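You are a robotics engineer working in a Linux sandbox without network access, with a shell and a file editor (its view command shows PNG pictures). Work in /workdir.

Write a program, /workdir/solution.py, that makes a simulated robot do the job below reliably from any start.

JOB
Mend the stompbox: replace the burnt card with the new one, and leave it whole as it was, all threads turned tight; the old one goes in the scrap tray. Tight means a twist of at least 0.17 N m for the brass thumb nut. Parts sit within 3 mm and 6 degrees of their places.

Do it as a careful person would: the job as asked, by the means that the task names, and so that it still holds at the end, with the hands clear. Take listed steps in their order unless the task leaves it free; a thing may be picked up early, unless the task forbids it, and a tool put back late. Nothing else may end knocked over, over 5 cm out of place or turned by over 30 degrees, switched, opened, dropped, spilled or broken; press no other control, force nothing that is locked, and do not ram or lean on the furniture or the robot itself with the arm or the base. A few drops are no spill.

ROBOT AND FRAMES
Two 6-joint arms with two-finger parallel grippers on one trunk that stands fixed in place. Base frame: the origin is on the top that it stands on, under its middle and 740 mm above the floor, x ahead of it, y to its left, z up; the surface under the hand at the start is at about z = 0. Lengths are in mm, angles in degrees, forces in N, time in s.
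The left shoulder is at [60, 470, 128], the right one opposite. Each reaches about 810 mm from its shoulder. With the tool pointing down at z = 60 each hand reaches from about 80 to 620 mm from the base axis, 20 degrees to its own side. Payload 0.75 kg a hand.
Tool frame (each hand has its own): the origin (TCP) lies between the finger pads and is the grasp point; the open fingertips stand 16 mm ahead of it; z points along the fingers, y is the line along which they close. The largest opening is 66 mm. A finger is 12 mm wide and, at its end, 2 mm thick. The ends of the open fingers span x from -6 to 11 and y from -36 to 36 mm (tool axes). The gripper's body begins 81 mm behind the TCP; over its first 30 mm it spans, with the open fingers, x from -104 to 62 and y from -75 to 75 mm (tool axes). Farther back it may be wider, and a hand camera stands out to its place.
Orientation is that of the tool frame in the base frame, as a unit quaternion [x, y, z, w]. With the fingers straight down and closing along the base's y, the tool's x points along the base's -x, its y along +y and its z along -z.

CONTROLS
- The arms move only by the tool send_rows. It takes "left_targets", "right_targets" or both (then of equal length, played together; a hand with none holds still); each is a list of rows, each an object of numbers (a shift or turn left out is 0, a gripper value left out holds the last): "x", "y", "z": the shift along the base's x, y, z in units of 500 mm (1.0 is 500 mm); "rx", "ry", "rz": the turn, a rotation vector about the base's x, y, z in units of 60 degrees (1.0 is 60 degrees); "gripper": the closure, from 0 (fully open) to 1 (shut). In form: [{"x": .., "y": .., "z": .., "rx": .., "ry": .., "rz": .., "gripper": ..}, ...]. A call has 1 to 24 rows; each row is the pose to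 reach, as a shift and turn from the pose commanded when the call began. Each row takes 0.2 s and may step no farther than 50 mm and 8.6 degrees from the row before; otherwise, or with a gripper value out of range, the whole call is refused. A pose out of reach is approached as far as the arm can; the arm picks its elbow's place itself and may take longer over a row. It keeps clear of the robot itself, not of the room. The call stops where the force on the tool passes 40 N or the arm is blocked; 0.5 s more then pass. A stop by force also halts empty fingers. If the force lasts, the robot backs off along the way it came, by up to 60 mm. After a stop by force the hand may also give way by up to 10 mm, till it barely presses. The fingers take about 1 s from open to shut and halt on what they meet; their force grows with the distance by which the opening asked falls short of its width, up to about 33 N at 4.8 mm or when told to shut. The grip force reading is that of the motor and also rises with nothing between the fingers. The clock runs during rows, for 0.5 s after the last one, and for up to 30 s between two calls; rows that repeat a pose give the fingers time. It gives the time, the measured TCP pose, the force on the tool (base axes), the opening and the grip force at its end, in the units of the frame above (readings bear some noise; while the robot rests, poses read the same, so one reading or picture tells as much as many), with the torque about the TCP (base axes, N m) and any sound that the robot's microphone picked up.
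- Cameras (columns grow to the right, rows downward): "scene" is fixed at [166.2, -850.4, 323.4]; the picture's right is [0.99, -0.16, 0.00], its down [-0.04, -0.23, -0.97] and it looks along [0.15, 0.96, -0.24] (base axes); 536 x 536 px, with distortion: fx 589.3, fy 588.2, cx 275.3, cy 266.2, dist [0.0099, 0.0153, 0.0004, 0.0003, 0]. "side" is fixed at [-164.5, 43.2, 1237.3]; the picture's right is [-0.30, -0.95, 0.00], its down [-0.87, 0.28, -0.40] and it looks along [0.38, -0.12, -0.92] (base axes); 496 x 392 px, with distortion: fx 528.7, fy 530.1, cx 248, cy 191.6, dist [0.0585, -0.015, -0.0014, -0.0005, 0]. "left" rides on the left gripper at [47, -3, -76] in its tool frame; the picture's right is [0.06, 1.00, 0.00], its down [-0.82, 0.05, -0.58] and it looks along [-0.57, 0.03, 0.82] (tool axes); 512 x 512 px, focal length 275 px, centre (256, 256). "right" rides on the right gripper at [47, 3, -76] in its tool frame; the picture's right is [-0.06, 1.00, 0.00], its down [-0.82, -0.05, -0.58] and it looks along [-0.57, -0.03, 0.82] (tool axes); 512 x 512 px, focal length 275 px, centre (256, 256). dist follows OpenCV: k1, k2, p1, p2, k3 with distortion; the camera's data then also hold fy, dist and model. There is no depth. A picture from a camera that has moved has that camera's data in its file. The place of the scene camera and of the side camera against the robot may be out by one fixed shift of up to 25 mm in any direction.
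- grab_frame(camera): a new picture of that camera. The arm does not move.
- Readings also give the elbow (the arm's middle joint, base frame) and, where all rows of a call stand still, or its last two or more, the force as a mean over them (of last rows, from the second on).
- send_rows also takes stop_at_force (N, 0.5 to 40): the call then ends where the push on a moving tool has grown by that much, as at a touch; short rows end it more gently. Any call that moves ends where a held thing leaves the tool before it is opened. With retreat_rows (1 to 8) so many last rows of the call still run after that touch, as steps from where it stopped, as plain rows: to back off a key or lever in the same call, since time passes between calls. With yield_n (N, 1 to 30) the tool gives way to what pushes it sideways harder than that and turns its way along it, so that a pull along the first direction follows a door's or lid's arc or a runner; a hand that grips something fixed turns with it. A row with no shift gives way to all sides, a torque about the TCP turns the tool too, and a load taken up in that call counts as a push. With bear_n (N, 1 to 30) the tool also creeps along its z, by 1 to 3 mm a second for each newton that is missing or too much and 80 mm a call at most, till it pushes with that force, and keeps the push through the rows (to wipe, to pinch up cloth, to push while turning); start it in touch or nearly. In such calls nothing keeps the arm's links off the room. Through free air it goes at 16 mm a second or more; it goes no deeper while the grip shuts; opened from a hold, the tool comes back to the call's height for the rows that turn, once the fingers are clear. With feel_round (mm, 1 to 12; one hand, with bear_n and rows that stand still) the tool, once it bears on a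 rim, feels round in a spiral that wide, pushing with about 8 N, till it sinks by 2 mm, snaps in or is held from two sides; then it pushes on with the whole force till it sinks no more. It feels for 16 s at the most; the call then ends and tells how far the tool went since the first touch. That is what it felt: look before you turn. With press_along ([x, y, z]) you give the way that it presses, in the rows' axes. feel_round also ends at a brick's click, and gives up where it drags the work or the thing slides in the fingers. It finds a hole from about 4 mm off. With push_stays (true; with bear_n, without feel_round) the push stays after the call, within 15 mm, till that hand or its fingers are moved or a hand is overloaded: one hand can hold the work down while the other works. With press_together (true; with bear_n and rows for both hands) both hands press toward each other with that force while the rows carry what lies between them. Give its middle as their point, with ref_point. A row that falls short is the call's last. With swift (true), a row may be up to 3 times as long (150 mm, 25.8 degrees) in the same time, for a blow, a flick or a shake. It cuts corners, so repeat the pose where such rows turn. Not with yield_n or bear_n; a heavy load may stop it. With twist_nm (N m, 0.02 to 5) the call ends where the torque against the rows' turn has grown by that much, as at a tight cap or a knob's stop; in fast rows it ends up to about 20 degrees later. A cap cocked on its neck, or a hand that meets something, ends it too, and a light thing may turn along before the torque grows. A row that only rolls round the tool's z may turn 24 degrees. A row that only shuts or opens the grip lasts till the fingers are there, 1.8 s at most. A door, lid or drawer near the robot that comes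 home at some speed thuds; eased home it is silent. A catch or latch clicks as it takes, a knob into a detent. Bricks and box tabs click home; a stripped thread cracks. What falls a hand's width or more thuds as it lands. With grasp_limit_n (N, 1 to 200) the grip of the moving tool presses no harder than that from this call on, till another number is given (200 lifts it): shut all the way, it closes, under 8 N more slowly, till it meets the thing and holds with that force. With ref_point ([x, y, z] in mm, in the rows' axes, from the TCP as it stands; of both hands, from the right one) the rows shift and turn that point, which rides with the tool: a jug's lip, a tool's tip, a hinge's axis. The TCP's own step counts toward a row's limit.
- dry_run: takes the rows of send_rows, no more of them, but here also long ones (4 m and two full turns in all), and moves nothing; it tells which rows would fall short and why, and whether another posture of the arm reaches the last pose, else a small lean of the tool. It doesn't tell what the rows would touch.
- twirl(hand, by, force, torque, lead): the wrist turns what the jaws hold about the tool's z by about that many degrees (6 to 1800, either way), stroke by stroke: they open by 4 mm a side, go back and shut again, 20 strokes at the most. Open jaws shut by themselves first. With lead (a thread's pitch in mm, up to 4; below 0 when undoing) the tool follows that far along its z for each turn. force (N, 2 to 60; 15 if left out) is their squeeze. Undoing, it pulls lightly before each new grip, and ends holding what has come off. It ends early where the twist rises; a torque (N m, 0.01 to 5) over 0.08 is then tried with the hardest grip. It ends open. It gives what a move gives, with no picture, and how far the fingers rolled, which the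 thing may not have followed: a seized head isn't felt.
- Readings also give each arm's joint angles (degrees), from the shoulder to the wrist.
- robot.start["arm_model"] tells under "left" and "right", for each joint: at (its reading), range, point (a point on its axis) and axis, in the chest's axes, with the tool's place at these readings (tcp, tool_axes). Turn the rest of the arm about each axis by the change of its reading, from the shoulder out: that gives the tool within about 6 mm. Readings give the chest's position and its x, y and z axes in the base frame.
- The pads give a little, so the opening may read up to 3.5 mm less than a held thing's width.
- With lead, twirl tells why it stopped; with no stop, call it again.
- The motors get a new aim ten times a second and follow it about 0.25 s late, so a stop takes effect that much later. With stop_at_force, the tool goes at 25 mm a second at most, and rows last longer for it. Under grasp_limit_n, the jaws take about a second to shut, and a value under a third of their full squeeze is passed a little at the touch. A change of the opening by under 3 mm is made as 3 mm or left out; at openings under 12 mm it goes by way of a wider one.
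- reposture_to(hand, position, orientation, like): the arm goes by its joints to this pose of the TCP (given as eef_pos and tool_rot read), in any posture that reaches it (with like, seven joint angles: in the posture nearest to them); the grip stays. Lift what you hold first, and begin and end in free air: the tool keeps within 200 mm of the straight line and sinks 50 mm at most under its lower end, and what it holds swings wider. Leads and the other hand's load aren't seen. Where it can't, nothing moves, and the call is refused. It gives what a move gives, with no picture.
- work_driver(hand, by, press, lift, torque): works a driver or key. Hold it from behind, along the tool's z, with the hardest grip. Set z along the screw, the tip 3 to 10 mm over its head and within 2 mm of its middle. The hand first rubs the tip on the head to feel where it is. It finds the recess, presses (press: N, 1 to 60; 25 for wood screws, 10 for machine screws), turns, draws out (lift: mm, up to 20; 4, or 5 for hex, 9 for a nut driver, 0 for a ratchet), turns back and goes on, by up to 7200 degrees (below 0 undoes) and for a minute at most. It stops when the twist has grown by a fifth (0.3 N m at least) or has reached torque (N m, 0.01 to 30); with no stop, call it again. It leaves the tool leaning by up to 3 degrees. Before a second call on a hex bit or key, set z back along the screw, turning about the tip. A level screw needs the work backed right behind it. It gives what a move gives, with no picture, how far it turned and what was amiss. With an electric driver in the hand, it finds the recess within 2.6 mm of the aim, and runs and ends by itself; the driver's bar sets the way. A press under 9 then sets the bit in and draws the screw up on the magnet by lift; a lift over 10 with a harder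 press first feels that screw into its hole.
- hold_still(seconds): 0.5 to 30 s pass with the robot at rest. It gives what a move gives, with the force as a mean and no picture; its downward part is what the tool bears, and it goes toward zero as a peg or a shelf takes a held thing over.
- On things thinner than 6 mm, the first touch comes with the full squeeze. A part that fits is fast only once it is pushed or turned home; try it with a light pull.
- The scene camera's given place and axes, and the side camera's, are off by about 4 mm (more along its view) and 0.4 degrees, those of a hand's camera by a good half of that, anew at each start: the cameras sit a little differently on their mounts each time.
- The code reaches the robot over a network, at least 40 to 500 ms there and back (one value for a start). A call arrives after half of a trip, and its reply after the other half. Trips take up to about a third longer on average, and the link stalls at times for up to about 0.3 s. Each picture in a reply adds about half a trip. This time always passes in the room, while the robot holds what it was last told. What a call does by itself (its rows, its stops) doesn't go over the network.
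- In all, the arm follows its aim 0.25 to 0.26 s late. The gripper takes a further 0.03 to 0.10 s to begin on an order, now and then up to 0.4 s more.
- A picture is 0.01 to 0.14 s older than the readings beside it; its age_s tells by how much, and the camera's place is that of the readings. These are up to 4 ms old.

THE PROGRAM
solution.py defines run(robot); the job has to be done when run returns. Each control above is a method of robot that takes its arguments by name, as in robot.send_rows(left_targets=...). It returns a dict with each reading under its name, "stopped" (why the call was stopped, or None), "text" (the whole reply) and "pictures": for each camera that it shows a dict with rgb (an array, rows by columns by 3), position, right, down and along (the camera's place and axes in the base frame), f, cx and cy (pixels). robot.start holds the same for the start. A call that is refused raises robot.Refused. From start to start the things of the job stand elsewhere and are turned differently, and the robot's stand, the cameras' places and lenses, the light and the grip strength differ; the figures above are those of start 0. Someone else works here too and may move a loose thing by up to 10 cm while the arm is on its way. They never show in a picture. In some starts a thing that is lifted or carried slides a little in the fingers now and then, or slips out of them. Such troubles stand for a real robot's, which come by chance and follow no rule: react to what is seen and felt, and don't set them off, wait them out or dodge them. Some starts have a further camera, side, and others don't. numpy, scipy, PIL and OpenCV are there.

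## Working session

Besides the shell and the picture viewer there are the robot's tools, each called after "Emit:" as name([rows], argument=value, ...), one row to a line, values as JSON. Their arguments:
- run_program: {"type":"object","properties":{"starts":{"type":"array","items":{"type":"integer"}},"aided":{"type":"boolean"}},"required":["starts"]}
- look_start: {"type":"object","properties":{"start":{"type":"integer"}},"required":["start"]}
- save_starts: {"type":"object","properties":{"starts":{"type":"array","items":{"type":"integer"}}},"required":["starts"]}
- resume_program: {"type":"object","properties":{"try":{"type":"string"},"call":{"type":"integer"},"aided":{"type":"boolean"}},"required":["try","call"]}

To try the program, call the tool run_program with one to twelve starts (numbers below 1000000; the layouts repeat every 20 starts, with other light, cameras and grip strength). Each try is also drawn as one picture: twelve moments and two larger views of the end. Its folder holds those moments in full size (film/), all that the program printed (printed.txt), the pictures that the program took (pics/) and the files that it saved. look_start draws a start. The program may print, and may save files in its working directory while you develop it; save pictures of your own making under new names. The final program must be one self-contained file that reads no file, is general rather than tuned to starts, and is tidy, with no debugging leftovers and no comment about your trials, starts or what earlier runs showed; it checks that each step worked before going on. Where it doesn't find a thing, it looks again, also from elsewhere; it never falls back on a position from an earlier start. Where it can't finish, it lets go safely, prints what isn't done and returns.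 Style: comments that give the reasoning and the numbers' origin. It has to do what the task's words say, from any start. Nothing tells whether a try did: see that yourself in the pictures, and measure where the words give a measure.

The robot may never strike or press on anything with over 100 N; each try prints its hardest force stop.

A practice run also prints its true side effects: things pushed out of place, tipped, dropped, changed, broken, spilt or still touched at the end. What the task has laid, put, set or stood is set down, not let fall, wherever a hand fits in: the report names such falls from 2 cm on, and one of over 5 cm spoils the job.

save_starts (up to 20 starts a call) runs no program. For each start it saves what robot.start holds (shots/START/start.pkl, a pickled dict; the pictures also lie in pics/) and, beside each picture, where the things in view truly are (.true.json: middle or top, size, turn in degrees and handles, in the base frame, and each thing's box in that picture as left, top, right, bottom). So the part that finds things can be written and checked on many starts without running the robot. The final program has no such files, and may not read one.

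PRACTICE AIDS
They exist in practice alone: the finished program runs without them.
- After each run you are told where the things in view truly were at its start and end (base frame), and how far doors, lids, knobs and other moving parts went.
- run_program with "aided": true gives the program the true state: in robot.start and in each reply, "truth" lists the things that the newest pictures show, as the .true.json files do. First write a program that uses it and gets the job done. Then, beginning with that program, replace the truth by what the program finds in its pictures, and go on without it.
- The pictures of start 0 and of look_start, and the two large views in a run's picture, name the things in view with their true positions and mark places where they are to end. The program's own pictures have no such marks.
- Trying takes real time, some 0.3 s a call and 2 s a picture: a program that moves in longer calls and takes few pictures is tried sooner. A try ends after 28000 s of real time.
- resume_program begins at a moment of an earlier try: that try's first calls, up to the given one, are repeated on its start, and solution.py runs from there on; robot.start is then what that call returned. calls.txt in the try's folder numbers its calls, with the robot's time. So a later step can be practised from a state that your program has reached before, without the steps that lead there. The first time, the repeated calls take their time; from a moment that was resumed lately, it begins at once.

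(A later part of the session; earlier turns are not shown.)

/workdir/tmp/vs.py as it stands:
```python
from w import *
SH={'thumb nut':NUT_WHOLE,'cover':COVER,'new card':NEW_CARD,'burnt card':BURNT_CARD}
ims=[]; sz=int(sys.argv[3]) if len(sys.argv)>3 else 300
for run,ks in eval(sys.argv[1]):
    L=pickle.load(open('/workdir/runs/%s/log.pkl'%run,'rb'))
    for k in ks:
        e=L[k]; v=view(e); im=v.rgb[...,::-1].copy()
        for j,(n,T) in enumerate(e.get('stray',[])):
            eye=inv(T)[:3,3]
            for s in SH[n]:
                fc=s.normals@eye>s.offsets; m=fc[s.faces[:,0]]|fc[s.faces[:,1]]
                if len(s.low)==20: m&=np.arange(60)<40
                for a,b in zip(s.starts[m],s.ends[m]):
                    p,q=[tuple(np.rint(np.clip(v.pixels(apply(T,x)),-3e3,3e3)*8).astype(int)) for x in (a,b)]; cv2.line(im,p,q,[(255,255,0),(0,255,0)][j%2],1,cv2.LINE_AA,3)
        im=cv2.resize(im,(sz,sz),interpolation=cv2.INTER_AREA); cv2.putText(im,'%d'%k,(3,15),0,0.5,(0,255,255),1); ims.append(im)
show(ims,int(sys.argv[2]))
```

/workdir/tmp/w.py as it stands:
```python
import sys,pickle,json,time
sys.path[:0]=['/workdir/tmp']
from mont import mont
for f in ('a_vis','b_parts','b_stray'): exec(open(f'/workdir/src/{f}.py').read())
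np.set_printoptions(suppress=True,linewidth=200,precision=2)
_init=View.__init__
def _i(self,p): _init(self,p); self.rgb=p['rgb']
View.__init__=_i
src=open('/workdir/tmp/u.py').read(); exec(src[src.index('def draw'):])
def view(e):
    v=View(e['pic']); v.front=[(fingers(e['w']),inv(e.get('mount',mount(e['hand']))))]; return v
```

Emit:
run_program(starts=[240,182,60,61,63,64,65,66,67,68,69,70], aided=true)

```text
start 240: the program ran to its end; ended at 396 s after 201 calls; force stops 0; side effects: none; picture: runs/064_start240/film.png
truly, at the start (base frame, mm): stompbox middle [238.0, -70.0, 29.0], turned -42.0 degrees; stompbox cover middle [260.0, -45.0, 28.0], turned -42.0 degrees; new card middle [344.0, 157.0, 22.0], turned -94.0 degrees; brass thumb nut middle [219.0, -8.0, 55.0], turned -42.0 degrees; brass thumb nut middle [302.0, -83.0, 55.0], turned -42.0 degrees; scrap tray top [361.0, -273.0, 4.0], turned -73.0 degrees; scrap tray middle [361.0, -273.0, 13.0], turned -73.0 degrees; spares board middle [332.0, 158.0, 8.0], turned -94.0 degrees; stompbox leaflet middle [633.0, -27.0, 133.0], turned -85.0 degrees; blue synth plug middle [320.0, -506.0, 7.0], turned -90.0 degrees; blue synth lead middle [436.0, -518.0, 2.0]; blue synth plug middle [320.0, -531.0, 7.0], turned -90.0 degrees; green synth plug middle [320.0, -552.0, 7.0], turned -90.0 degrees; red synth plug middle [320.0, 405.0, 7.0], turned -90.0 degrees; green synth lead middle [436.0, -564.0, 2.0]; green synth plug middle [320.0, -577.0, 7.0], turned -90.0 degrees
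truly, at the end (base frame, mm): stompbox middle [238.0, -70.0, 29.0], turned -42.0 degrees; stompbox cover middle [138.0, -165.0, 19.0], turned -42.0 degrees; new card middle [344.0, 157.0, 22.0], turned -94.0 degrees; brass thumb nut middle [182.0, 66.0, 9.0], turned -167.0 degrees; brass thumb nut middle [352.0, -4.0, 9.0], turned -165.0 degrees; burnt card middle [260.0, -45.0, 22.0], turned -42.0 degrees; scrap tray top [361.0, -273.0, 4.0], turned -73.0 degrees; red synth plug middle [320.0, 405.0, 7.0], turned -90.0 degrees; red synth plug middle [320.0, 430.0, 7.0], turned -90.0 degrees; scrap tray middle [361.0, -273.0, 13.0], turned -73.0 degrees; yellow synth plug middle [320.0, 452.0, 7.0], turned -90.0 degrees; yellow synth plug middle [320.0, 476.0, 7.0], turned -90.0 degrees; purple synth plug middle [320.0, 498.0, 7.0], turned -90.0 degrees; blue synth plug middle [320.0, -506.0, 7.0], turned -90.0 degrees; spares board middle [332.0, 158.0, 8.0], turned -94.0 degrees; blue synth plug middle [320.0, -531.0, 7.0], turned -90.0 degrees
Setback: the cover isn't between the fingers.
Not done: take off the cover; put the burnt card in the tray; plug in the new card; put the cover back; tighten the first nut; tighten the second nut; see that the burnt card is still in the tray.

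start 182: the program ran to its end; ended at 353 s after 181 calls; force stops 0; side effects: none; picture: runs/064_start182/film.png
truly, at the start (base frame, mm): stompbox middle [190.0, -7.0, 29.0], turned -94.0 degrees; stompbox cover middle [223.0, -9.0, 28.0], turned -94.0 degrees; new card middle [308.0, 237.0, 22.0], turned -54.0 degrees; brass thumb nut middle [227.0, 47.0, 55.0], turned -94.0 degrees; brass thumb nut middle [219.0, -65.0, 55.0], turned -94.0 degrees; scrap tray top [313.0, -199.0, 4.0], turned -74.0 degrees; scrap tray middle [313.0, -199.0, 13.0], turned -74.0 degrees; spares board middle [298.0, 230.0, 8.0], turned -54.0 degrees; stompbox leaflet middle [591.0, -22.0, 133.0], turned -87.0 degrees; blue synth plug middle [270.0, -456.0, 7.0], turned -90.0 degrees; blue synth lead middle [386.0, -468.0, 2.0]; blue synth plug middle [270.0, -481.0, 7.0], turned -90.0 degrees; green synth plug middle [270.0, -502.0, 7.0], turned -90.0 degrees; green synth lead middle [386.0, -514.0, 2.0]; green synth plug middle [270.0, -527.0, 7.0], turned -90.0 degrees; red synth plug middle [270.0, 455.0, 7.0], turned -90.0 degrees
truly, at the end (base frame, mm): stompbox middle [191.0, -6.0, 29.0], turned -93.0 degrees; stompbox cover middle [322.0, 21.0, 19.0], turned -93.0 degrees; new card middle [308.0, 237.0, 22.0], turned -54.0 degrees; brass thumb nut middle [211.0, 134.0, 9.0], turned 138.0 degrees; brass thumb nut middle [181.0, -143.0, 9.0], turned 138.0 degrees; burnt card middle [223.0, -8.0, 22.0], turned -93.0 degrees; scrap tray top [313.0, -199.0, 4.0], turned -74.0 degrees; spares board middle [298.0, 230.0, 8.0], turned -54.0 degrees; blue synth plug middle [270.0, -456.0, 7.0], turned -90.0 degrees; red synth plug middle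 [270.0, 455.0, 7.0], turned -90.0 degrees; blue synth plug middle [270.0, -481.0, 7.0], turned -90.0 degrees; red synth plug middle [270.0, 480.0, 7.0], turned -90.0 degrees; scrap tray middle [313.0, -199.0, 13.0], turned -74.0 degrees; green synth plug middle [270.0, -502.0, 7.0], turned -90.0 degrees; yellow synth plug middle [270.0, 502.0, 7.0], turned -90.0 degrees; green synth plug middle [270.0, -527.0, 7.0], turned -90.0 degrees
Setback: the cover isn't where it was seen.
Not done: take off the cover; put the burnt card in the tray; plug in the new card; put the cover back; tighten the first nut; tighten the second nut; see that the burnt card is still in the tray.

start 60: the program ran to its end; ended at 361 s after 192 calls; force stops 0; side effects: none; picture: runs/064_start60/film.png
truly, at the start (base frame, mm): stompbox middle [238.0, -70.0, 29.0], turned -42.0 degrees; stompbox cover middle [260.0, -45.0, 28.0], turned -42.0 degrees; new card middle [344.0, 157.0, 22.0], turned -94.0 degrees; brass thumb nut middle [219.0, -8.0, 55.0], turned -42.0 degrees; brass thumb nut middle [302.0, -83.0, 55.0], turned -42.0 degrees; scrap tray top [361.0, -273.0, 4.0], turned -73.0 degrees; spares board middle [332.0, 158.0, 8.0], turned -94.0 degrees; scrap tray middle [361.0, -273.0, 13.0], turned -73.0 degrees; stompbox leaflet middle [633.0, -27.0, 133.0], turned -85.0 degrees; blue synth plug middle [320.0, -505.0, 7.0], turned -90.0 degrees; blue synth plug middle [320.0, -531.0, 7.0], turned -90.0 degrees; blue synth lead middle [436.0, -518.0, 2.0]; green synth plug middle [320.0, -551.0, 7.0], turned -90.0 degrees; red synth plug middle [320.0, 406.0, 7.0], turned -90.0 degrees; green synth plug middle [320.0, -577.0, 7.0], turned -90.0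 degrees; green synth lead middle [436.0, -564.0, 2.0]
truly, at the end (base frame, mm): stompbox middle [238.0, -69.0, 29.0], turned -42.0 degrees; stompbox cover middle [136.0, -164.0, 19.0], turned -43.0 degrees; new card middle [344.0, 157.0, 22.0], turned -94.0 degrees; brass thumb nut middle [342.0, 9.0, 9.0], turned -164.0 degrees; brass thumb nut middle [361.0, -143.0, 9.0], turned 161.0 degrees; burnt card middle [261.0, -45.0, 22.0], turned -42.0 degrees; scrap tray top [361.0, -273.0, 4.0], turned -73.0 degrees; red synth plug middle [320.0, 406.0, 7.0], turned -90.0 degrees; red synth plug middle [320.0, 430.0, 7.0], turned -90.0 degrees; scrap tray middle [361.0, -273.0, 13.0], turned -73.0 degrees; yellow synth plug middle [320.0, 477.0, 7.0], turned -90.0 degrees; purple synth plug middle [320.0, 498.0, 7.0], turned -90.0 degrees; blue synth plug middle [320.0, -505.0, 7.0], turned -90.0 degrees; spares board middle [332.0, 158.0, 8.0], turned -94.0 degrees; purple synth plug middle [320.0, 523.0, 7.0], turned -90.0 degrees; blue synth plug middle [320.0, -531.0, 7.0], turned -90.0 degrees
Setback: the cover isn't between the fingers.
Not done: take off the cover; put the burnt card in the tray; plug in the new card; put the cover back; tighten the first nut; tighten the second nut; see that the burnt card is still in the tray.

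start 61: the program ran to its end; ended at 839 s after 487 calls; force stops 0; side effects: none; picture: runs/064_start61/film.png
truly, at the start (base frame, mm): stompbox middle [396.0, 21.0, 29.0], turned -98.0 degrees; stompbox cover middle [428.0, 16.0, 28.0], turned -98.0 degrees; new card middle [353.0, 229.0, 22.0], turned -91.0 degrees; brass thumb nut middle [436.0, 72.0, 55.0], turned -98.0 degrees; brass thumb nut middle [421.0, -39.0, 55.0], turned -98.0 degrees; scrap tray top [348.0, -203.0, 4.0], turned -80.0 degrees; spares board middle [341.0, 229.0, 8.0], turned -91.0 degrees; scrap tray middle [348.0, -203.0, 13.0], turned -80.0 degrees; stompbox leaflet middle [616.0, 0.0, 133.0], turned -80.0 degrees; red synth plug middle [320.0, 455.0, 7.0], turned -90.0 degrees; red synth plug middle [320.0, 480.0, 7.0], turned -90.0 degrees; red synth lead middle [436.0, 468.0, 2.0]; yellow synth plug middle [320.0, 502.0, 7.0], turned -90.0 degrees; blue synth plug middle [320.0, -456.0, 7.0], turned -90.0 degrees
truly, at the end (base frame, mm): stompbox middle [395.0, 20.0, 29.0], turned -98.0 degrees; stompbox cover middle [211.0, 54.0, 19.0], turned 111.0 degrees; new card middle [353.0, 229.0, 22.0], turned -91.0 degrees; brass thumb nut middle [281.0, 73.0, 9.0], turned 138.0 degrees; brass thumb nut middle [274.0, -83.0, 9.0], turned 130.0 degrees; burnt card middle [428.0, 15.0, 22.0], turned -98.0 degrees; scrap tray top [348.0, -203.0, 4.0], turned -80.0 degrees; spares board middle [341.0, 229.0, 8.0], turned -91.0 degrees; red synth plug middle [320.0, 455.0, 7.0], turned -90.0 degrees; blue synth plug middle [320.0, -456.0, 7.0], turned -90.0 degrees; red synth plug middle [320.0, 480.0, 7.0], turned -90.0 degrees; scrap tray middle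 [348.0, -203.0, 13.0], turned -80.0 degrees; blue synth plug middle [320.0, -481.0, 7.0], turned -90.0 degrees; yellow synth plug middle [320.0, 502.0, 7.0], turned -90.0 degrees; yellow synth plug middle [320.0, 526.0, 7.0], turned -90.0 degrees; purple synth plug middle [320.0, 548.0, 7.0], turned -90.0 degrees
Setback: FLIPPED.
Setback: the cover met nothing to stand on.
Setback: the cover met nothing to stand on.
Setback: the cover met nothing to stand on.
Setback: the cover met nothing to stand on.
Setback: the cover met nothing to stand on.
Setback: the cover met nothing to stand on.
Setback: the cover met nothing to stand on.
Setback: the cover met nothing to stand on.
Setback: the cover met nothing to stand on.
Not done: take off the cover; put the burnt card in the tray; plug in the new card; put the cover back; tighten the first nut; tighten the second nut; see that the burnt card is still in the tray.

start 63: the program ran to its end; ended at 370 s after 169 calls; force stops 0; side effects: none; picture: runs/064_start63/film.png
truly, at the start (base frame, mm): stompbox middle [282.0, 59.0, 29.0], turned -70.0 degrees; stompbox cover middle [313.0, 71.0, 28.0], turned -70.0 degrees; new card middle [246.0, 276.0, 22.0], turned -76.0 degrees; brass thumb nut middle [294.0, 123.0, 55.0], turned -70.0 degrees; brass thumb nut middle [332.0, 18.0, 55.0], turned -70.0 degrees; scrap tray top [261.0, -188.0, 4.0], turned -68.0 degrees; scrap tray middle [261.0, -188.0, 13.0], turned -68.0 degrees; stompbox leaflet middle [533.0, 42.0, 133.0], turned -93.0 degrees; spares board middle [235.0, 273.0, 8.0], turned -76.0 degrees; red synth lead middle [336.0, 518.0, 2.0]; blue synth lead middle [336.0, -418.0, 2.0]; blue synth plug middle [220.0, -406.0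, 7.0], turned -90.0 degrees; yellow synth lead middle [336.0, 564.0, 2.0]; yellow synth plug middle [220.0, 552.0, 7.0], turned -90.0 degrees; blue synth plug middle [220.0, -431.0, 7.0], turned -90.0 degrees; yellow synth plug middle [220.0, 577.0, 7.0], turned -90.0 degrees
truly, at the end (base frame, mm): stompbox middle [282.0, 60.0, 29.0], turned -70.0 degrees; stompbox cover middle [101.0, 170.0, 19.0], turned -69.0 degrees; new card middle [246.0, 276.0, 22.0], turned -76.0 degrees; brass thumb nut middle [361.0, 192.0, 9.0], turned -163.0 degrees; brass thumb nut middle [193.0, -50.0, 9.0], turned 165.0 degrees; burnt card middle [313.0, 71.0, 22.0], turned -70.0 degrees; scrap tray top [261.0, -188.0, 4.0], turned -68.0 degrees; spares board middle [235.0, 273.0, 8.0], turned -76.0 degrees; blue synth plug middle [220.0, -406.0, 7.0], turned -90.0 degrees; blue synth plug middle [220.0, -431.0, 7.0], turned -90.0 degrees; green synth plug middle [220.0, -452.0, 7.0], turned -90.0 degrees; green synth plug middle [220.0, -477.0, 7.0], turned -90.0 degrees; scrap tray middle [261.0, -188.0, 13.0], turned -68.0 degrees; blue synth lead middle [336.0, -418.0, 2.0]; white synth plug middle [220.0, -498.0, 7.0], turned -90.0 degrees; green synth lead middle [336.0, -464.0, 2.0]
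Not done: take off the cover; put the burnt card in the tray; plug in the new card; put the cover back; tighten the first nut; tighten the second nut; see that the burnt card is still in the tray.

start 64: the program ran to its end; ended at 429 s after 198 calls; force stops 0; side effects: none; picture: runs/064_start64/film.png
truly, at the start (base frame, mm): stompbox middle [163.0, 19.0, 29.0], turned -55.0 degrees; stompbox cover middle [190.0, 37.0, 28.0], turned -55.0 degrees; new card middle [300.0, 208.0, 22.0], turned -97.0 degrees; brass thumb nut middle [158.0, 83.0, 55.0], turned -55.0 degrees; brass thumb nut middle [222.0, -9.0, 55.0], turned -55.0 degrees; scrap tray top [313.0, -190.0, 4.0], turned -86.0 degrees; spares board middle [288.0, 209.0, 8.0], turned -97.0 degrees; scrap tray middle [313.0, -190.0, 13.0], turned -86.0 degrees; stompbox leaflet middle [562.0, -13.0, 133.0], turned -78.0 degrees; red synth plug middle [270.0, 455.0, 7.0], turned -90.0 degrees; red synth lead middle [386.0, 468.0, 2.0]; red synth plug middle [270.0, 480.0, 7.0], turned -90.0 degrees; yellow synth plug middle [270.0, 502.0, 7.0], turned -90.0 degrees; yellow synth lead middle [386.0, 514.0, 2.0]; yellow synth plug middle [270.0, 526.0, 7.0], turned -90.0 degrees; purple synth plug middle [270.0, 548.0, 7.0], turned -90.0 degrees
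truly, at the end (base frame, mm): stompbox middle [163.0, 18.0, 29.0], turned -56.0 degrees; stompbox cover middle [60.0, 219.0, 19.0], turned -122.0 degrees; new card middle [300.0, 208.0, 22.0], turned -97.0 degrees; brass thumb nut middle [131.0, 161.0, 9.0], turned 173.0 degrees; brass thumb nut middle [289.0, -59.0, 9.0], turned 178.0 degrees; burnt card middle [190.0, 36.0, 22.0], turned -56.0 degrees; scrap tray top [313.0, -190.0, 4.0], turned -86.0 degrees; red synth plug middle [270.0, 455.0, 7.0], turned -90.0 degrees; spares board middle [288.0, 209.0, 8.0], turned -97.0 degrees; blue synth plug middle [270.0, -456.0, 7.0], turned -90.0 degrees; red synth plug middle [270.0, 480.0, 7.0], turned -90.0 degrees; blue synth plug middle [270.0, -481.0, 7.0], turned -90.0 degrees; scrap tray middle [313.0, -190.0, 13.0], turned -86.0 degrees; yellow synth plug middle [270.0, 502.0, 7.0], turned -90.0 degrees; green synth plug middle [270.0, -502.0, 7.0], turned -90.0 degrees; yellow synth plug middle [270.0, 526.0, 7.0], turned -90.0 degrees
Setback: the left hand met something on its way.
Not done: take off the cover; put the burnt card in the tray; plug in the new card; put the cover back; tighten the first nut; tighten the second nut; see that the burnt card is still in the tray.

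start 65: the program ran to its end; ended at 528 s after 283 calls; force stops 0; side effects: none; picture: runs/064_start65/film.png
truly, at the start (base frame, mm): stompbox middle [205.0, 20.0, 29.0], turned -148.0 degrees; stompbox cover middle [223.0, -8.0, 28.0], turned -148.0 degrees; new card middle [355.0, 235.0, 22.0], turned -96.0 degrees; brass thumb nut middle [270.0, 22.0, 55.0], turned -148.0 degrees; brass thumb nut middle [176.0, -38.0, 55.0], turned -148.0 degrees; scrap tray top [345.0, -234.0, 4.0], turned -94.0 degrees; spares board middle [343.0, 236.0, 8.0], turned -96.0 degrees; scrap tray middle [345.0, -234.0, 13.0], turned -94.0 degrees; stompbox leaflet middle [618.0, 18.0, 133.0], turned -79.0 degrees; red synth plug middle [320.0, 455.0, 7.0], turned -90.0 degrees; red synth plug middle [320.0, 480.0, 7.0], turned -90.0 degrees; blue synth plug middle [320.0, -456.0, 7.0], turned -90.0 degrees; red synth lead middle [436.0, 468.0, 2.0]; yellow synth plug middle [320.0, 502.0, 7.0], turned -90.0 degrees; blue synth plug middle [320.0, -481.0, 7.0], turned -90.0 degrees; blue synth lead middle [436.0, -468.0, 2.0]
truly, at the end (base frame, mm): stompbox middle [205.0, 20.0, 29.0], turned -148.0 degrees; stompbox cover middle [235.0, -119.0, 19.0], turned 31.0 degrees; new card middle [355.0, 235.0, 22.0], turned -96.0 degrees; brass thumb nut middle [344.0, 60.0, 9.0], turned 82.0 degrees; brass thumb nut middle [354.0, -11.0, 9.0], turned 146.0 degrees; burnt card middle [222.0, -8.0, 22.0], turned -148.0 degrees; scrap tray top [345.0, -234.0, 4.0], turned -94.0 degrees; spares board middle [343.0, 236.0, 8.0], turned -96.0 degrees; red synth plug middle [320.0, 455.0, 7.0], turned -90.0 degrees; blue synth plug middle [320.0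, -456.0, 7.0], turned -90.0 degrees; scrap tray middle [345.0, -234.0, 13.0], turned -94.0 degrees; red synth plug middle [320.0, 480.0, 7.0], turned -90.0 degrees; blue synth plug middle [320.0, -481.0, 7.0], turned -90.0 degrees; yellow synth plug middle [320.0, 502.0, 7.0], turned -90.0 degrees; green synth plug middle [320.0, -502.0, 7.0], turned -90.0 degrees; yellow synth plug middle [320.0, 526.0, 7.0], turned -90.0 degrees
Setback: the cover met nothing to stand on.
Setback: the cover doesn't stand where it was set down.
Not done: take off the cover; put the burnt card in the tray; plug in the new card; put the cover back; tighten the first nut; tighten the second nut; see that the burnt card is still in the tray.

start 66: the program ran to its end; ended at 389 s after 209 calls; force stops 0; side effects: none; picture: runs/064_start66/film.png
truly, at the start (base frame, mm): stompbox middle [356.0, -21.0, 29.0], turned -66.0 degrees; stompbox cover middle [386.0, -8.0, 28.0], turned -66.0 degrees; new card middle [309.0, 230.0, 22.0], turned -79.0 degrees; brass thumb nut middle [363.0, 43.0, 55.0], turned -66.0 degrees; brass thumb nut middle [409.0, -59.0, 55.0], turned -66.0 degrees; scrap tray top [290.0, -231.0, 4.0], turned -121.0 degrees; spares board middle [297.0, 228.0, 8.0], turned -79.0 degrees; scrap tray middle [290.0, -231.0, 13.0], turned -121.0 degrees; stompbox leaflet middle [575.0, 3.0, 133.0], turned -92.0 degrees; blue synth plug middle [270.0, -455.0, 7.0], turned -90.0 degrees; red synth plug middle [270.0, 456.0, 7.0], turned -90.0 degrees; blue synth lead middle [386.0, -468.0, 2.0]; red synth lead middle [386.0, 468.0, 2.0]; blue synth plug middle [270.0, -481.0, 7.0], turned -90.0 degrees; red synth plug middle [270.0,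 480.0, 7.0], turned -90.0 degrees
truly, at the end (base frame, mm): stompbox middle [356.0, -22.0, 29.0], turned -66.0 degrees; stompbox cover middle [202.0, -33.0, 19.0], turned -67.0 degrees; new card middle [309.0, 230.0, 22.0], turned -79.0 degrees; brass thumb nut middle [283.0, 92.0, 9.0], turned 166.0 degrees; brass thumb nut middle [434.0, -135.0, 9.0], turned 178.0 degrees; burnt card middle [386.0, -8.0, 22.0], turned -66.0 degrees; scrap tray top [290.0, -231.0, 4.0], turned -121.0 degrees; scrap tray middle [290.0, -231.0, 13.0], turned -121.0 degrees; blue synth plug middle [270.0, -455.0, 7.0], turned -90.0 degrees; spares board middle [297.0, 228.0, 8.0], turned -79.0 degrees; red synth plug middle [270.0, 456.0, 7.0], turned -90.0 degrees; blue synth plug middle [270.0, -481.0, 7.0], turned -90.0 degrees; red synth plug middle [270.0, 480.0, 7.0], turned -90.0 degrees; green synth plug middle [270.0, -501.0, 7.0], turned -90.0 degrees; yellow synth plug middle [270.0, 502.0, 7.0], turned -90.0 degrees; green synth plug middle [270.0, -527.0, 7.0], turned -90.0 degrees
Setback: the cover isn't between the fingers.
Not done: take off the cover; put the burnt card in the tray; plug in the new card; put the cover back; tighten the first nut; tighten the second nut; see that the burnt card is still in the tray.

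start 67: the program ran to its end; ended at 407 s after 201 calls; force stops 0; side effects: none; picture: runs/064_start67/film.png
truly, at the start (base frame, mm): stompbox middle [179.0, 66.0, 29.0], turned -59.0 degrees; stompbox cover middle [207.0, 83.0, 28.0], turned -59.0 degrees; new card middle [263.0, 258.0, 22.0], turned -85.0 degrees; brass thumb nut middle [178.0, 131.0, 55.0], turned -59.0 degrees; brass thumb nut middle [236.0, 35.0, 55.0], turned -59.0 degrees; scrap tray top [242.0, -181.0, 4.0], turned -57.0 degrees; stompbox leaflet middle [521.0, 31.0, 133.0], turned -94.0 degrees; scrap tray middle [242.0, -181.0, 13.0], turned -57.0 degrees; spares board middle [251.0, 257.0, 8.0], turned -85.0 degrees; red synth lead middle [336.0, 518.0, 2.0]; red synth plug middle [220.0, 506.0, 7.0], turned -90.0 degrees; red synth plug middle [220.0, 530.0, 7.0], turned -90.0 degrees; yellow synth lead middle [336.0, 564.0, 2.0]; yellow synth plug middle [220.0, 552.0, 7.0], turned -90.0 degrees; yellow synth plug middle [220.0, 577.0, 7.0], turned -90.0 degrees; purple synth lead middle [336.0, 610.0, 2.0]
truly, at the end (base frame, mm): stompbox middle [179.0, 66.0, 29.0], turned -59.0 degrees; stompbox cover middle [60.0, 246.0, 19.0], turned -140.0 degrees; new card middle [263.0, 258.0, 22.0], turned -85.0 degrees; brass thumb nut middle [125.0, 191.0, 9.0], turned -177.0 degrees; brass thumb nut middle [307.0, -18.0, 9.0], turned 170.0 degrees; burnt card middle [207.0, 83.0, 22.0], turned -59.0 degrees; scrap tray top [242.0, -181.0, 4.0], turned -57.0 degrees; blue synth plug middle [220.0, -406.0, 7.0], turned -90.0 degrees; spares board middle [251.0, 257.0, 8.0], turned -85.0 degrees; blue synth plug middle [220.0, -431.0, 7.0], turned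 -90.0 degrees; green synth plug middle [220.0, -452.0, 7.0], turned -90.0 degrees; scrap tray middle [242.0, -181.0, 13.0], turned -57.0 degrees; green synth plug middle [220.0, -477.0, 7.0], turned -90.0 degrees; red synth plug middle [220.0, 506.0, 7.0], turned -90.0 degrees; white synth plug middle [220.0, -498.0, 7.0], turned -90.0 degrees; blue synth lead middle [336.0, -418.0, 2.0]
Setback: the cover isn't between the fingers.
Not done: take off the cover; put the burnt card in the tray; plug in the new card; put the cover back; tighten the first nut; tighten the second nut; see that the burnt card is still in the tray.

start 68: the program ran to its end; ended at 610 s after 325 calls; force stops 0; side effects: none; picture: runs/064_start68/film.png
truly, at the start (base frame, mm): stompbox middle [344.0, 72.0, 29.0], turned -139.0 degrees; stompbox cover middle [366.0, 47.0, 28.0], turned -139.0 degrees; new card middle [303.0, 274.0, 22.0], turned -109.0 degrees; brass thumb nut middle [408.0, 84.0, 55.0], turned -139.0 degrees; brass thumb nut middle [323.0, 10.0, 55.0], turned -139.0 degrees; scrap tray top [292.0, -156.0, 4.0], turned -80.0 degrees; spares board middle [292.0, 278.0, 8.0], turned -109.0 degrees; scrap tray middle [292.0, -156.0, 13.0], turned -80.0 degrees; stompbox leaflet middle [573.0, 29.0, 133.0], turned -91.0 degrees; red synth plug middle [270.0, 505.0, 7.0], turned -90.0 degrees; red synth lead middle [386.0, 518.0, 2.0]; red synth plug middle [270.0, 530.0, 7.0], turned -90.0 degrees; yellow synth plug middle [270.0, 552.0, 7.0], turned -90.0 degrees; yellow synth lead middle [386.0, 564.0, 2.0]; yellow synth plug middle [270.0, 576.0, 7.0], turned -90.0 degrees
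truly, at the end (base frame, mm): stompbox middle [344.0, 72.0, 29.0], turned -139.0 degrees; stompbox cover middle [181.0, 119.0, 19.0], turned 68.0 degrees; new card middle [303.0, 274.0, 22.0], turned -109.0 degrees; brass thumb nut middle [401.0, 212.0, 9.0], turned 94.0 degrees; brass thumb nut middle [253.0, -29.0, 9.0], turned 101.0 degrees; burnt card middle [366.0, 47.0, 22.0], turned -139.0 degrees; scrap tray top [292.0, -156.0, 4.0], turned -80.0 degrees; spares board middle [292.0, 278.0, 8.0], turned -109.0 degrees; blue synth plug middle [270.0, -406.0, 7.0], turned -90.0 degrees; blue synth plug middle [270.0, -431.0, 7.0], turned -90.0 degrees; green synth plug middle [270.0, -452.0, 7.0], turned -90.0 degrees; green synth plug middle [270.0, -477.0, 7.0], turned -90.0 degrees; red synth plug middle [270.0, 505.0, 7.0], turned -90.0 degrees; white synth plug middle [270.0, -498.0, 7.0], turned -90.0 degrees; scrap tray middle [292.0, -156.0, 13.0], turned -80.0 degrees; white synth plug middle [270.0, -523.0, 7.0], turned -90.0 degrees
Setback: FLIPPED.
Not done: take off the cover; put the burnt card in the tray; plug in the new card; put the cover back; tighten the first nut; tighten the second nut; see that the burnt card is still in the tray.

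start 69: the program ran to its end; ended at 412 s after 202 calls; force stops 0; side effects: none; picture: runs/064_start69/film.png
truly, at the start (base frame, mm): stompbox middle [239.0, 29.0, 29.0], turned -125.0 degrees; stompbox cover middle [266.0, 10.0, 28.0], turned -125.0 degrees; new card middle [360.0, 213.0, 22.0], turned -87.0 degrees; brass thumb nut middle [299.0, 55.0, 55.0], turned -125.0 degrees; brass thumb nut middle [234.0, -36.0, 55.0], turned -125.0 degrees; scrap tray top [360.0, -227.0, 4.0], turned -89.0 degrees; spares board middle [348.0, 212.0, 8.0], turned -87.0 degrees; scrap tray middle [360.0, -227.0, 13.0], turned -89.0 degrees; red synth plug middle [320.0, 455.0, 7.0], turned -90.0 degrees; red synth plug middle [320.0, 480.0, 7.0], turned -90.0 degrees; red synth lead middle [436.0, 468.0, 2.0]; stompbox leaflet middle [649.0, -9.0, 133.0], turned -93.0 degrees; yellow synth plug middle [320.0, 502.0, 7.0], turned -90.0 degrees; yellow synth plug middle [320.0, 526.0, 7.0], turned -90.0 degrees
truly, at the end (base frame, mm): stompbox middle [239.0, 29.0, 29.0], turned -125.0 degrees; stompbox cover middle [91.0, 174.0, 19.0], turned -128.0 degrees; new card middle [360.0, 213.0, 22.0], turned -87.0 degrees; brass thumb nut middle [167.0, 133.0, 9.0], turned 103.0 degrees; brass thumb nut middle [363.0, 2.0, 9.0], turned 112.0 degrees; burnt card middle [266.0, 10.0, 22.0], turned -125.0 degrees; scrap tray top [360.0, -227.0, 4.0], turned -89.0 degrees; red synth plug middle [320.0, 455.0, 7.0], turned -90.0 degrees; red synth plug middle [320.0, 480.0, 7.0], turned -90.0 degrees; blue synth plug middle [320.0, -456.0, 7.0], turned -90.0 degrees; spares board middle [348.0, 212.0, 8.0], turned -87.0 degrees; scrap tray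 middle [360.0, -227.0, 13.0], turned -89.0 degrees; yellow synth plug middle [320.0, 502.0, 7.0], turned -90.0 degrees; blue synth plug middle [320.0, -481.0, 7.0], turned -90.0 degrees; green synth plug middle [320.0, -502.0, 7.0], turned -90.0 degrees; yellow synth plug middle [320.0, 526.0, 7.0], turned -90.0 degrees
Setback: the left hand met something on its way.
Not done: take off the cover; put the burnt card in the tray; plug in the new card; put the cover back; tighten the first nut; tighten the second nut; see that the burnt card is still in the tray.

start 70: the program ran to its end; ended at 360 s after 173 calls; force stops 0; side effects: none; picture: runs/064_start70/film.png
truly, at the start (base frame, mm): stompbox middle [217.0, -1.0, 29.0], turned -97.0 degrees; stompbox cover middle [250.0, -5.0, 28.0], turned -97.0 degrees; new card middle [308.0, 236.0, 22.0], turned -102.0 degrees; brass thumb nut middle [257.0, 50.0, 55.0], turned -97.0 degrees; brass thumb nut middle [242.0, -61.0, 55.0], turned -97.0 degrees; scrap tray top [292.0, -204.0, 4.0], turned -74.0 degrees; scrap tray middle [292.0, -204.0, 13.0], turned -74.0 degrees; spares board middle [296.0, 239.0, 8.0], turned -102.0 degrees; stompbox leaflet middle [573.0, 27.0, 133.0], turned -96.0 degrees; red synth lead middle [386.0, 468.0, 2.0]; red synth plug middle [270.0, 455.0, 7.0], turned -90.0 degrees; red synth plug middle [270.0, 480.0, 7.0], turned -90.0 degrees; yellow synth plug middle [270.0, 502.0, 7.0], turned -90.0 degrees; yellow synth lead middle [386.0, 514.0, 2.0]; blue synth plug middle [270.0, -456.0, 7.0], turned -90.0 degrees; blue synth lead middle [386.0, -468.0, 2.0]
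truly, at the end (base frame, mm): stompbox middle [217.0, -1.0, 29.0], turned -97.0 degrees; stompbox cover middle [112.0, -171.0, 19.0], turned -97.0 degrees; new card middle [308.0, 236.0, 22.0], turned -102.0 degrees; brass thumb nut middle [343.0, 106.0, 9.0], turned 129.0 degrees; brass thumb nut middle [331.0, -62.0, 9.0], turned 143.0 degrees; burnt card middle [250.0, -5.0, 22.0], turned -97.0 degrees; scrap tray top [292.0, -204.0, 4.0], turned -74.0 degrees; spares board middle [296.0, 239.0, 8.0], turned -102.0 degrees; blue synth plug middle [270.0, -456.0, 7.0], turned -90.0 degrees; red synth plug middle [270.0, 455.0, 7.0], turned -90.0 degrees; scrap tray middle [292.0, -204.0, 13.0], turned -74.0 degrees; blue synth plug middle [270.0, -481.0, 7.0], turned -90.0 degrees; red synth plug middle [270.0, 480.0, 7.0], turned -90.0 degrees; green synth plug middle [270.0, -502.0, 7.0], turned -90.0 degrees; yellow synth plug middle [270.0, 502.0, 7.0], turned -90.0 degrees; green synth plug middle [270.0, -527.0, 7.0], turned -90.0 degrees
Not done: take off the cover; put the burnt card in the tray; plug in the new card; put the cover back; tighten the first nut; tighten the second nut; see that the burnt card is still in the tray.
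```

```bash
cd /workdir && for d in runs/064_start*; do echo == $(basename $d); awk '/FLIP options/{f=1} f' $d/log.txt | grep "SETBACK\|stray at\|any grip\|follow\|exact\|park tilt\|free place\|HEARD\|hold\|coarse\|close\|TRUTH\|FLIP\|SHORT\|held" | sed 's/np.float64//g' | cut -c1-150 | head -22; done
```

```text
== 064_start182
171 FLIP options [((20.443418753452722), -55)]
176   #21 follow -0.06 [ 5.32  1.01 -2.44]
176    exact False
176 SETBACK the cover isn't where it was seen
== 064_start240
176 FLIP options [((-63.59205825187646), -55), ((-64.22339725075793), -55), ((-13.777799937880609), 55), ((20.509604834352068), 55)]
181   #24 follow 0.30 [ -8.19 -12.15  -4.08]
181    exact False
195 hold cover 0.0
195 SETBACK the cover isn't between the fingers
== 064_start60
168 FLIP options [((-63.751836959452035), -55), ((-65.89341318941953), -55), ((-14.304080707421786), 55), ((20.50940229430138), 55)]
173   #20 follow 0.31 [ -8.17 -11.99  -3.48]
173    exact False
186 hold cover 0.0
186 SETBACK the cover isn't between the fingers
== 064_start61
193 FLIP options [((17.83788165837567), -55), ((5.068856672586271), -55)]
198   #23 follow 0.23 [13.32 -1.    0.87]
198    exact False
206 hold cover 52.3
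208   #24 held cover 0.83 64 moved [ 2.35  4.08  2.06 -2.67  5.81  0.18] at [-6.87  2.46 71.51] sd [0.23 1.28 1.71 0.65 1.5  1.09]
208 free place cover [220.  10.] -127 worth 794 in box [  42.64 -171.69]
227   #25 held cover 0.73 117 moved [ 1.89  0.17  0.01 -0.09  2.36 -0.01] at [-4.97  2.63 71.52] sd [0.32 1.13 0.2  0.19 0.23 0.98]
243 TRUTH before release [([207.0, -16.0, 83.0], 92)] mine 93.5
247 TRUTH after release [([227.0, -27.0, 75.0], 90)] mine 93.5
247 SETBACK FLIPPED
249   #26 coarse cover 0.42 [257.59 -49.06  59.67] tilt 106
256   #29 close cover 0.40 [228.66 -19.08  75.46] tilt 89 ((0.973568281938326), 221)
256   stray at [214.06 -33.86  75.41] tilt 90 room 32 reach 527
256 any grip cost 91 52 tilt 20 against 70 squeeze 0
261   #30 follow 0.26 [-0.69  0.75 -0.18]
261    exact False
270 hold cover 51.5
272   #31 held cover 0.31 242 moved [ 0.23  1.11  2.47 -0.62 -0.03 -0.52] at [-23.17   0.44  19.36] sd [0.57 0.05 0.13 0.43 0.18 0.08]
272 park tilt 69.78509448055038 50 left 19.7850945126907
272 free place cover [200.  40.] 117 worth 754 in box [  16.38 -196.39]
282   #32 held cover 0.32 252 moved [ 0.3   1.04  2.57 -0.63 -0.18 -0.58] at [-23.1    0.38  19.47] sd [0.59 0.05 0.12 0.56 0.17 0.07]
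298 SETBACK the cover met nothing to stand on
== 064_start63
166 FLIP options [((-25.771654794436877), 55)]
== 064_start64
187 FLIP options [((20.116169725829245), -55), ((-63.45210271409764), 55), ((-63.4455102763996), 55)]
191 SHORT None {'left hand out of reach, approached as far as the arm can': "row 3 (row 3: the arm would meet the robot's body; short by 11.0 mm and 0
193 SETBACK the left hand met something on its way
== 064_start65
179 FLIP options [((20.72884762553056), -55), ((8.63948225065004), -55), ((9.164913993078525), 55), ((20.728847679980035), 55)]
184   #20 follow 0.26 [-10.72  12.13  -6.38]
184    exact False
194 hold cover 52.2
196   #21 held cover 0.35 110 moved [12.67 -0.44 -6.92 -0.41  1.72  0.37] at [ 0.37 -1.54 62.62] sd [0.21 0.35 0.16 0.35 0.18 0.3 ]
196 free place cover [ 230. -120.] 31 worth 626 in box [ 56.88 141.55]
215   #22 held cover 0.20 66 moved [11.71 -0.49  3.95  0.89  0.89 -0.33] at [-0.59 -1.6  73.49] sd [0.35 0.7  0.32 0.53 0.28 0.61]
231 SETBACK the cover met nothing to stand on
232 park tilt 47.888314268267656 50 left 7.325672753300109e-08
232 free place cover [ 230. -110.] 31 worth 682 in box [ 51.32 133.24]
253   #23 held cover 0.84 280 moved [17.57  1.22 -5.8   0.16  6.64 -0.15] at [ 5.27  0.11 63.74] sd [0.15 0.27 0.09 0.17 0.1  0.24]
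267 TRUTH before release [([234.0, -118.0, 20.0], 2)] mine 3.2
270 SETBACK the cover doesn't stand where it was set down
275   #25 coarse cover 0.44 [ 235.55 -103.75   61.55] tilt 95
281   #28 close cover 0.50 [ 233.16 -111.07   21.23] tilt 174 ((1.0), 172)
281   stray at [ 232.15 -110.04   -0.35] tilt 0 room 38 reach 399
== 064_start66
185 FLIP options [((-16.276100318142472), 55), ((20.51602398430734), 55)]
191   #21 follow 0.21 [-10.99  -8.72  -5.5 ]
191    exact False
203 hold cover 0.0
203 SETBACK the cover isn't between the fingers
== 064_start67
182 FLIP options [((20.78912637552353), -55), ((-8.423371985098328), -55), ((-12.541403893142473), 55), ((-9.832702615734519), 55)]
187   #22 follow 0.24 [-8.7  17.8  -5.99]
187    exact False
196 hold cover 21.3
196 SETBACK the cover isn't between the fingers
== 064_start68
177 FLIP options [((18.74977830010615), -55), ((-25.410377872683622), -55), ((-66.10268665193726), 55), ((-62.43174486146922), 55)]
181   #20 follow 0.40 [ 1.67 -1.08 -1.38]
181    exact False
188 hold cover 51.9
190   #21 held cover 0.86 254 moved [ 2.22  1.15 -1.64 -0.15  0.55  0.23] at [-8.77  0.03 68.72] sd [0.18 0.21 0.08 0.3  0.1  0.16]
190 free place cover [220. 150.] -169 worth 780 in box [  40.53 -140.1 ]
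206   #22 held cover 0.65 194 moved [ 0.74  0.1  -0.55  0.05  0.04  0.02] at [-8.03  0.12 68.17] sd [0.21 0.22 0.13 0.27 0.14 0.2 ]
219 TRUTH before release [([204.0, 147.0, 77.0], 107)] mine 106.7
223 TRUTH after release [([134.0, 134.0, 19.0], 180)] mine 106.7
223 SETBACK FLIPPED
226   #23 coarse cover 0.10 [152.18 133.98  24.06] tilt 134
232   #26 close cover 0.35 [129.63 130.17  25.3 ] tilt 174 ((1.0), 195)
232   stray at [129.98 131.48  39.34] tilt 179 room 62 reach 346
232 any grip cost 308 52 tilt 40 against 140 squeeze 0
236   #27 follow 0.35 [ 0.93 -0.76 -1.66]
236    exact (array([ 3.58, -0.05, -1.51, -1.31, -1.11,  0.48]), ((1.0), 210))
245 hold cover 51.9
247   #28 held cover 0.84 255 moved [ 0.25  0.43  1.14  0.11  0.02 -0.05] at [-55.97   0.28  22.98] sd [0.17 0.19 0.07 0.21 0.09 0.17]
247 park tilt 139.91808527583987 50 left 92.99999984954918
247 free place cover [230. 180.] 70 worth 748 in box [  13.29 -156.17]
269   #29 held cover 0.93 284 moved [ 0.01  0.13 -0.44 -0.09 -0.08 -0.06] at [-55.96   0.41  22.55] sd [0.16 0.2  0.07 0.2  0.1  0.19]
281 TRUTH before release [([225.0, 160.0, 76.0], 94)] mine 91.5
== 064_start69
181 FLIP options [((19.435476479315124), -55), ((7.871542794432237), -55), ((-60.81527745641421), 55), ((-60.804773296760644), 55)]
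186   #22 follow 0.39 [ 21.72 -11.92  -2.72]
186    exact False
197 SETBACK the left hand met something on its way
== 064_start70
170 FLIP options [((-27.941823827145555), -55)]
```

```bash
cd /workdir/tmp && python vs.py "[('064_start182',[21]),('064_start240',[24]),('064_start61',[23,30,31]),('064_start65',[20,21]),('064_start66',[21]),('064_start67',[22]),('064_start68',[20,27]),('064_start69',[22])]" 4 384; cd ..; awk '/TRUTH before release .*225/{f=1} f' runs/064_start68/log.txt | grep -v lower | sed 's/np.float64//g;s/np.int64//g' | cut -c1-170
```

```text
281 TRUTH before release [([225.0, 160.0, 76.0], 94)] mine 91.5
285 TRUTH after release [([227.0, 164.0, 75.0], 90)] mine 91.5
285 any grip cost 51 52 tilt 42 against 50 squeeze 0
289   #30 follow 0.32 [-3.92  1.32  0.17]
289    exact (array([-1.29,  5.5 , -4.29, -1.51,  1.6 , -0.81]), ((0.9933774834437086), 600))
295 hold cover 51.7
297   #31 held cover 0.95 841 moved [ 0.29 -0.13 -0.2  -0.09  0.05  0.04] at [-18.45  -0.01  28.17] sd [0.03 0.04 0.05 0.22 0.06 0.05]
297 park tilt 49.945621248228896 50 left 5.463232317558728e-08
297 free place cover [180. 120.] 69 worth 780 in box [  90.4  -143.74]
297 carry [(0, 117), ((17), 117), ((17), 105), ((22), 105), ((22), 93), ((26), 93), ((26), 81), ((29), 81), ((29), 69)] 32
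309   #32 held cover 1.00 888 moved [-0.03  0.03 -0.   -0.04  0.    0.  ] at [-18.48   0.02  28.17] sd [0.03 0.03 0.05 0.22 0.06 0.04]
319 TRUTH before release [([181.0, 119.0, 19.0], 0)] mine 0.8
322   #33 l saw cover 1.00 656 at [182.63 118.1    0.54] 69.0 moved [ 0.36 -0.59 -0.19 -0.02] lean [0.29 0.6 ] spare 345
322 END  [194.41 151.55  57.87] f [-1.3, -0.6, -0.8] tq 0.04 w 65.5 0.0 q6 47.4 lag -1.05  stompbox 344,72,29/-139/0 stompbox  181,119,19/68/0
325 ===== end cpu 37 t=610
```

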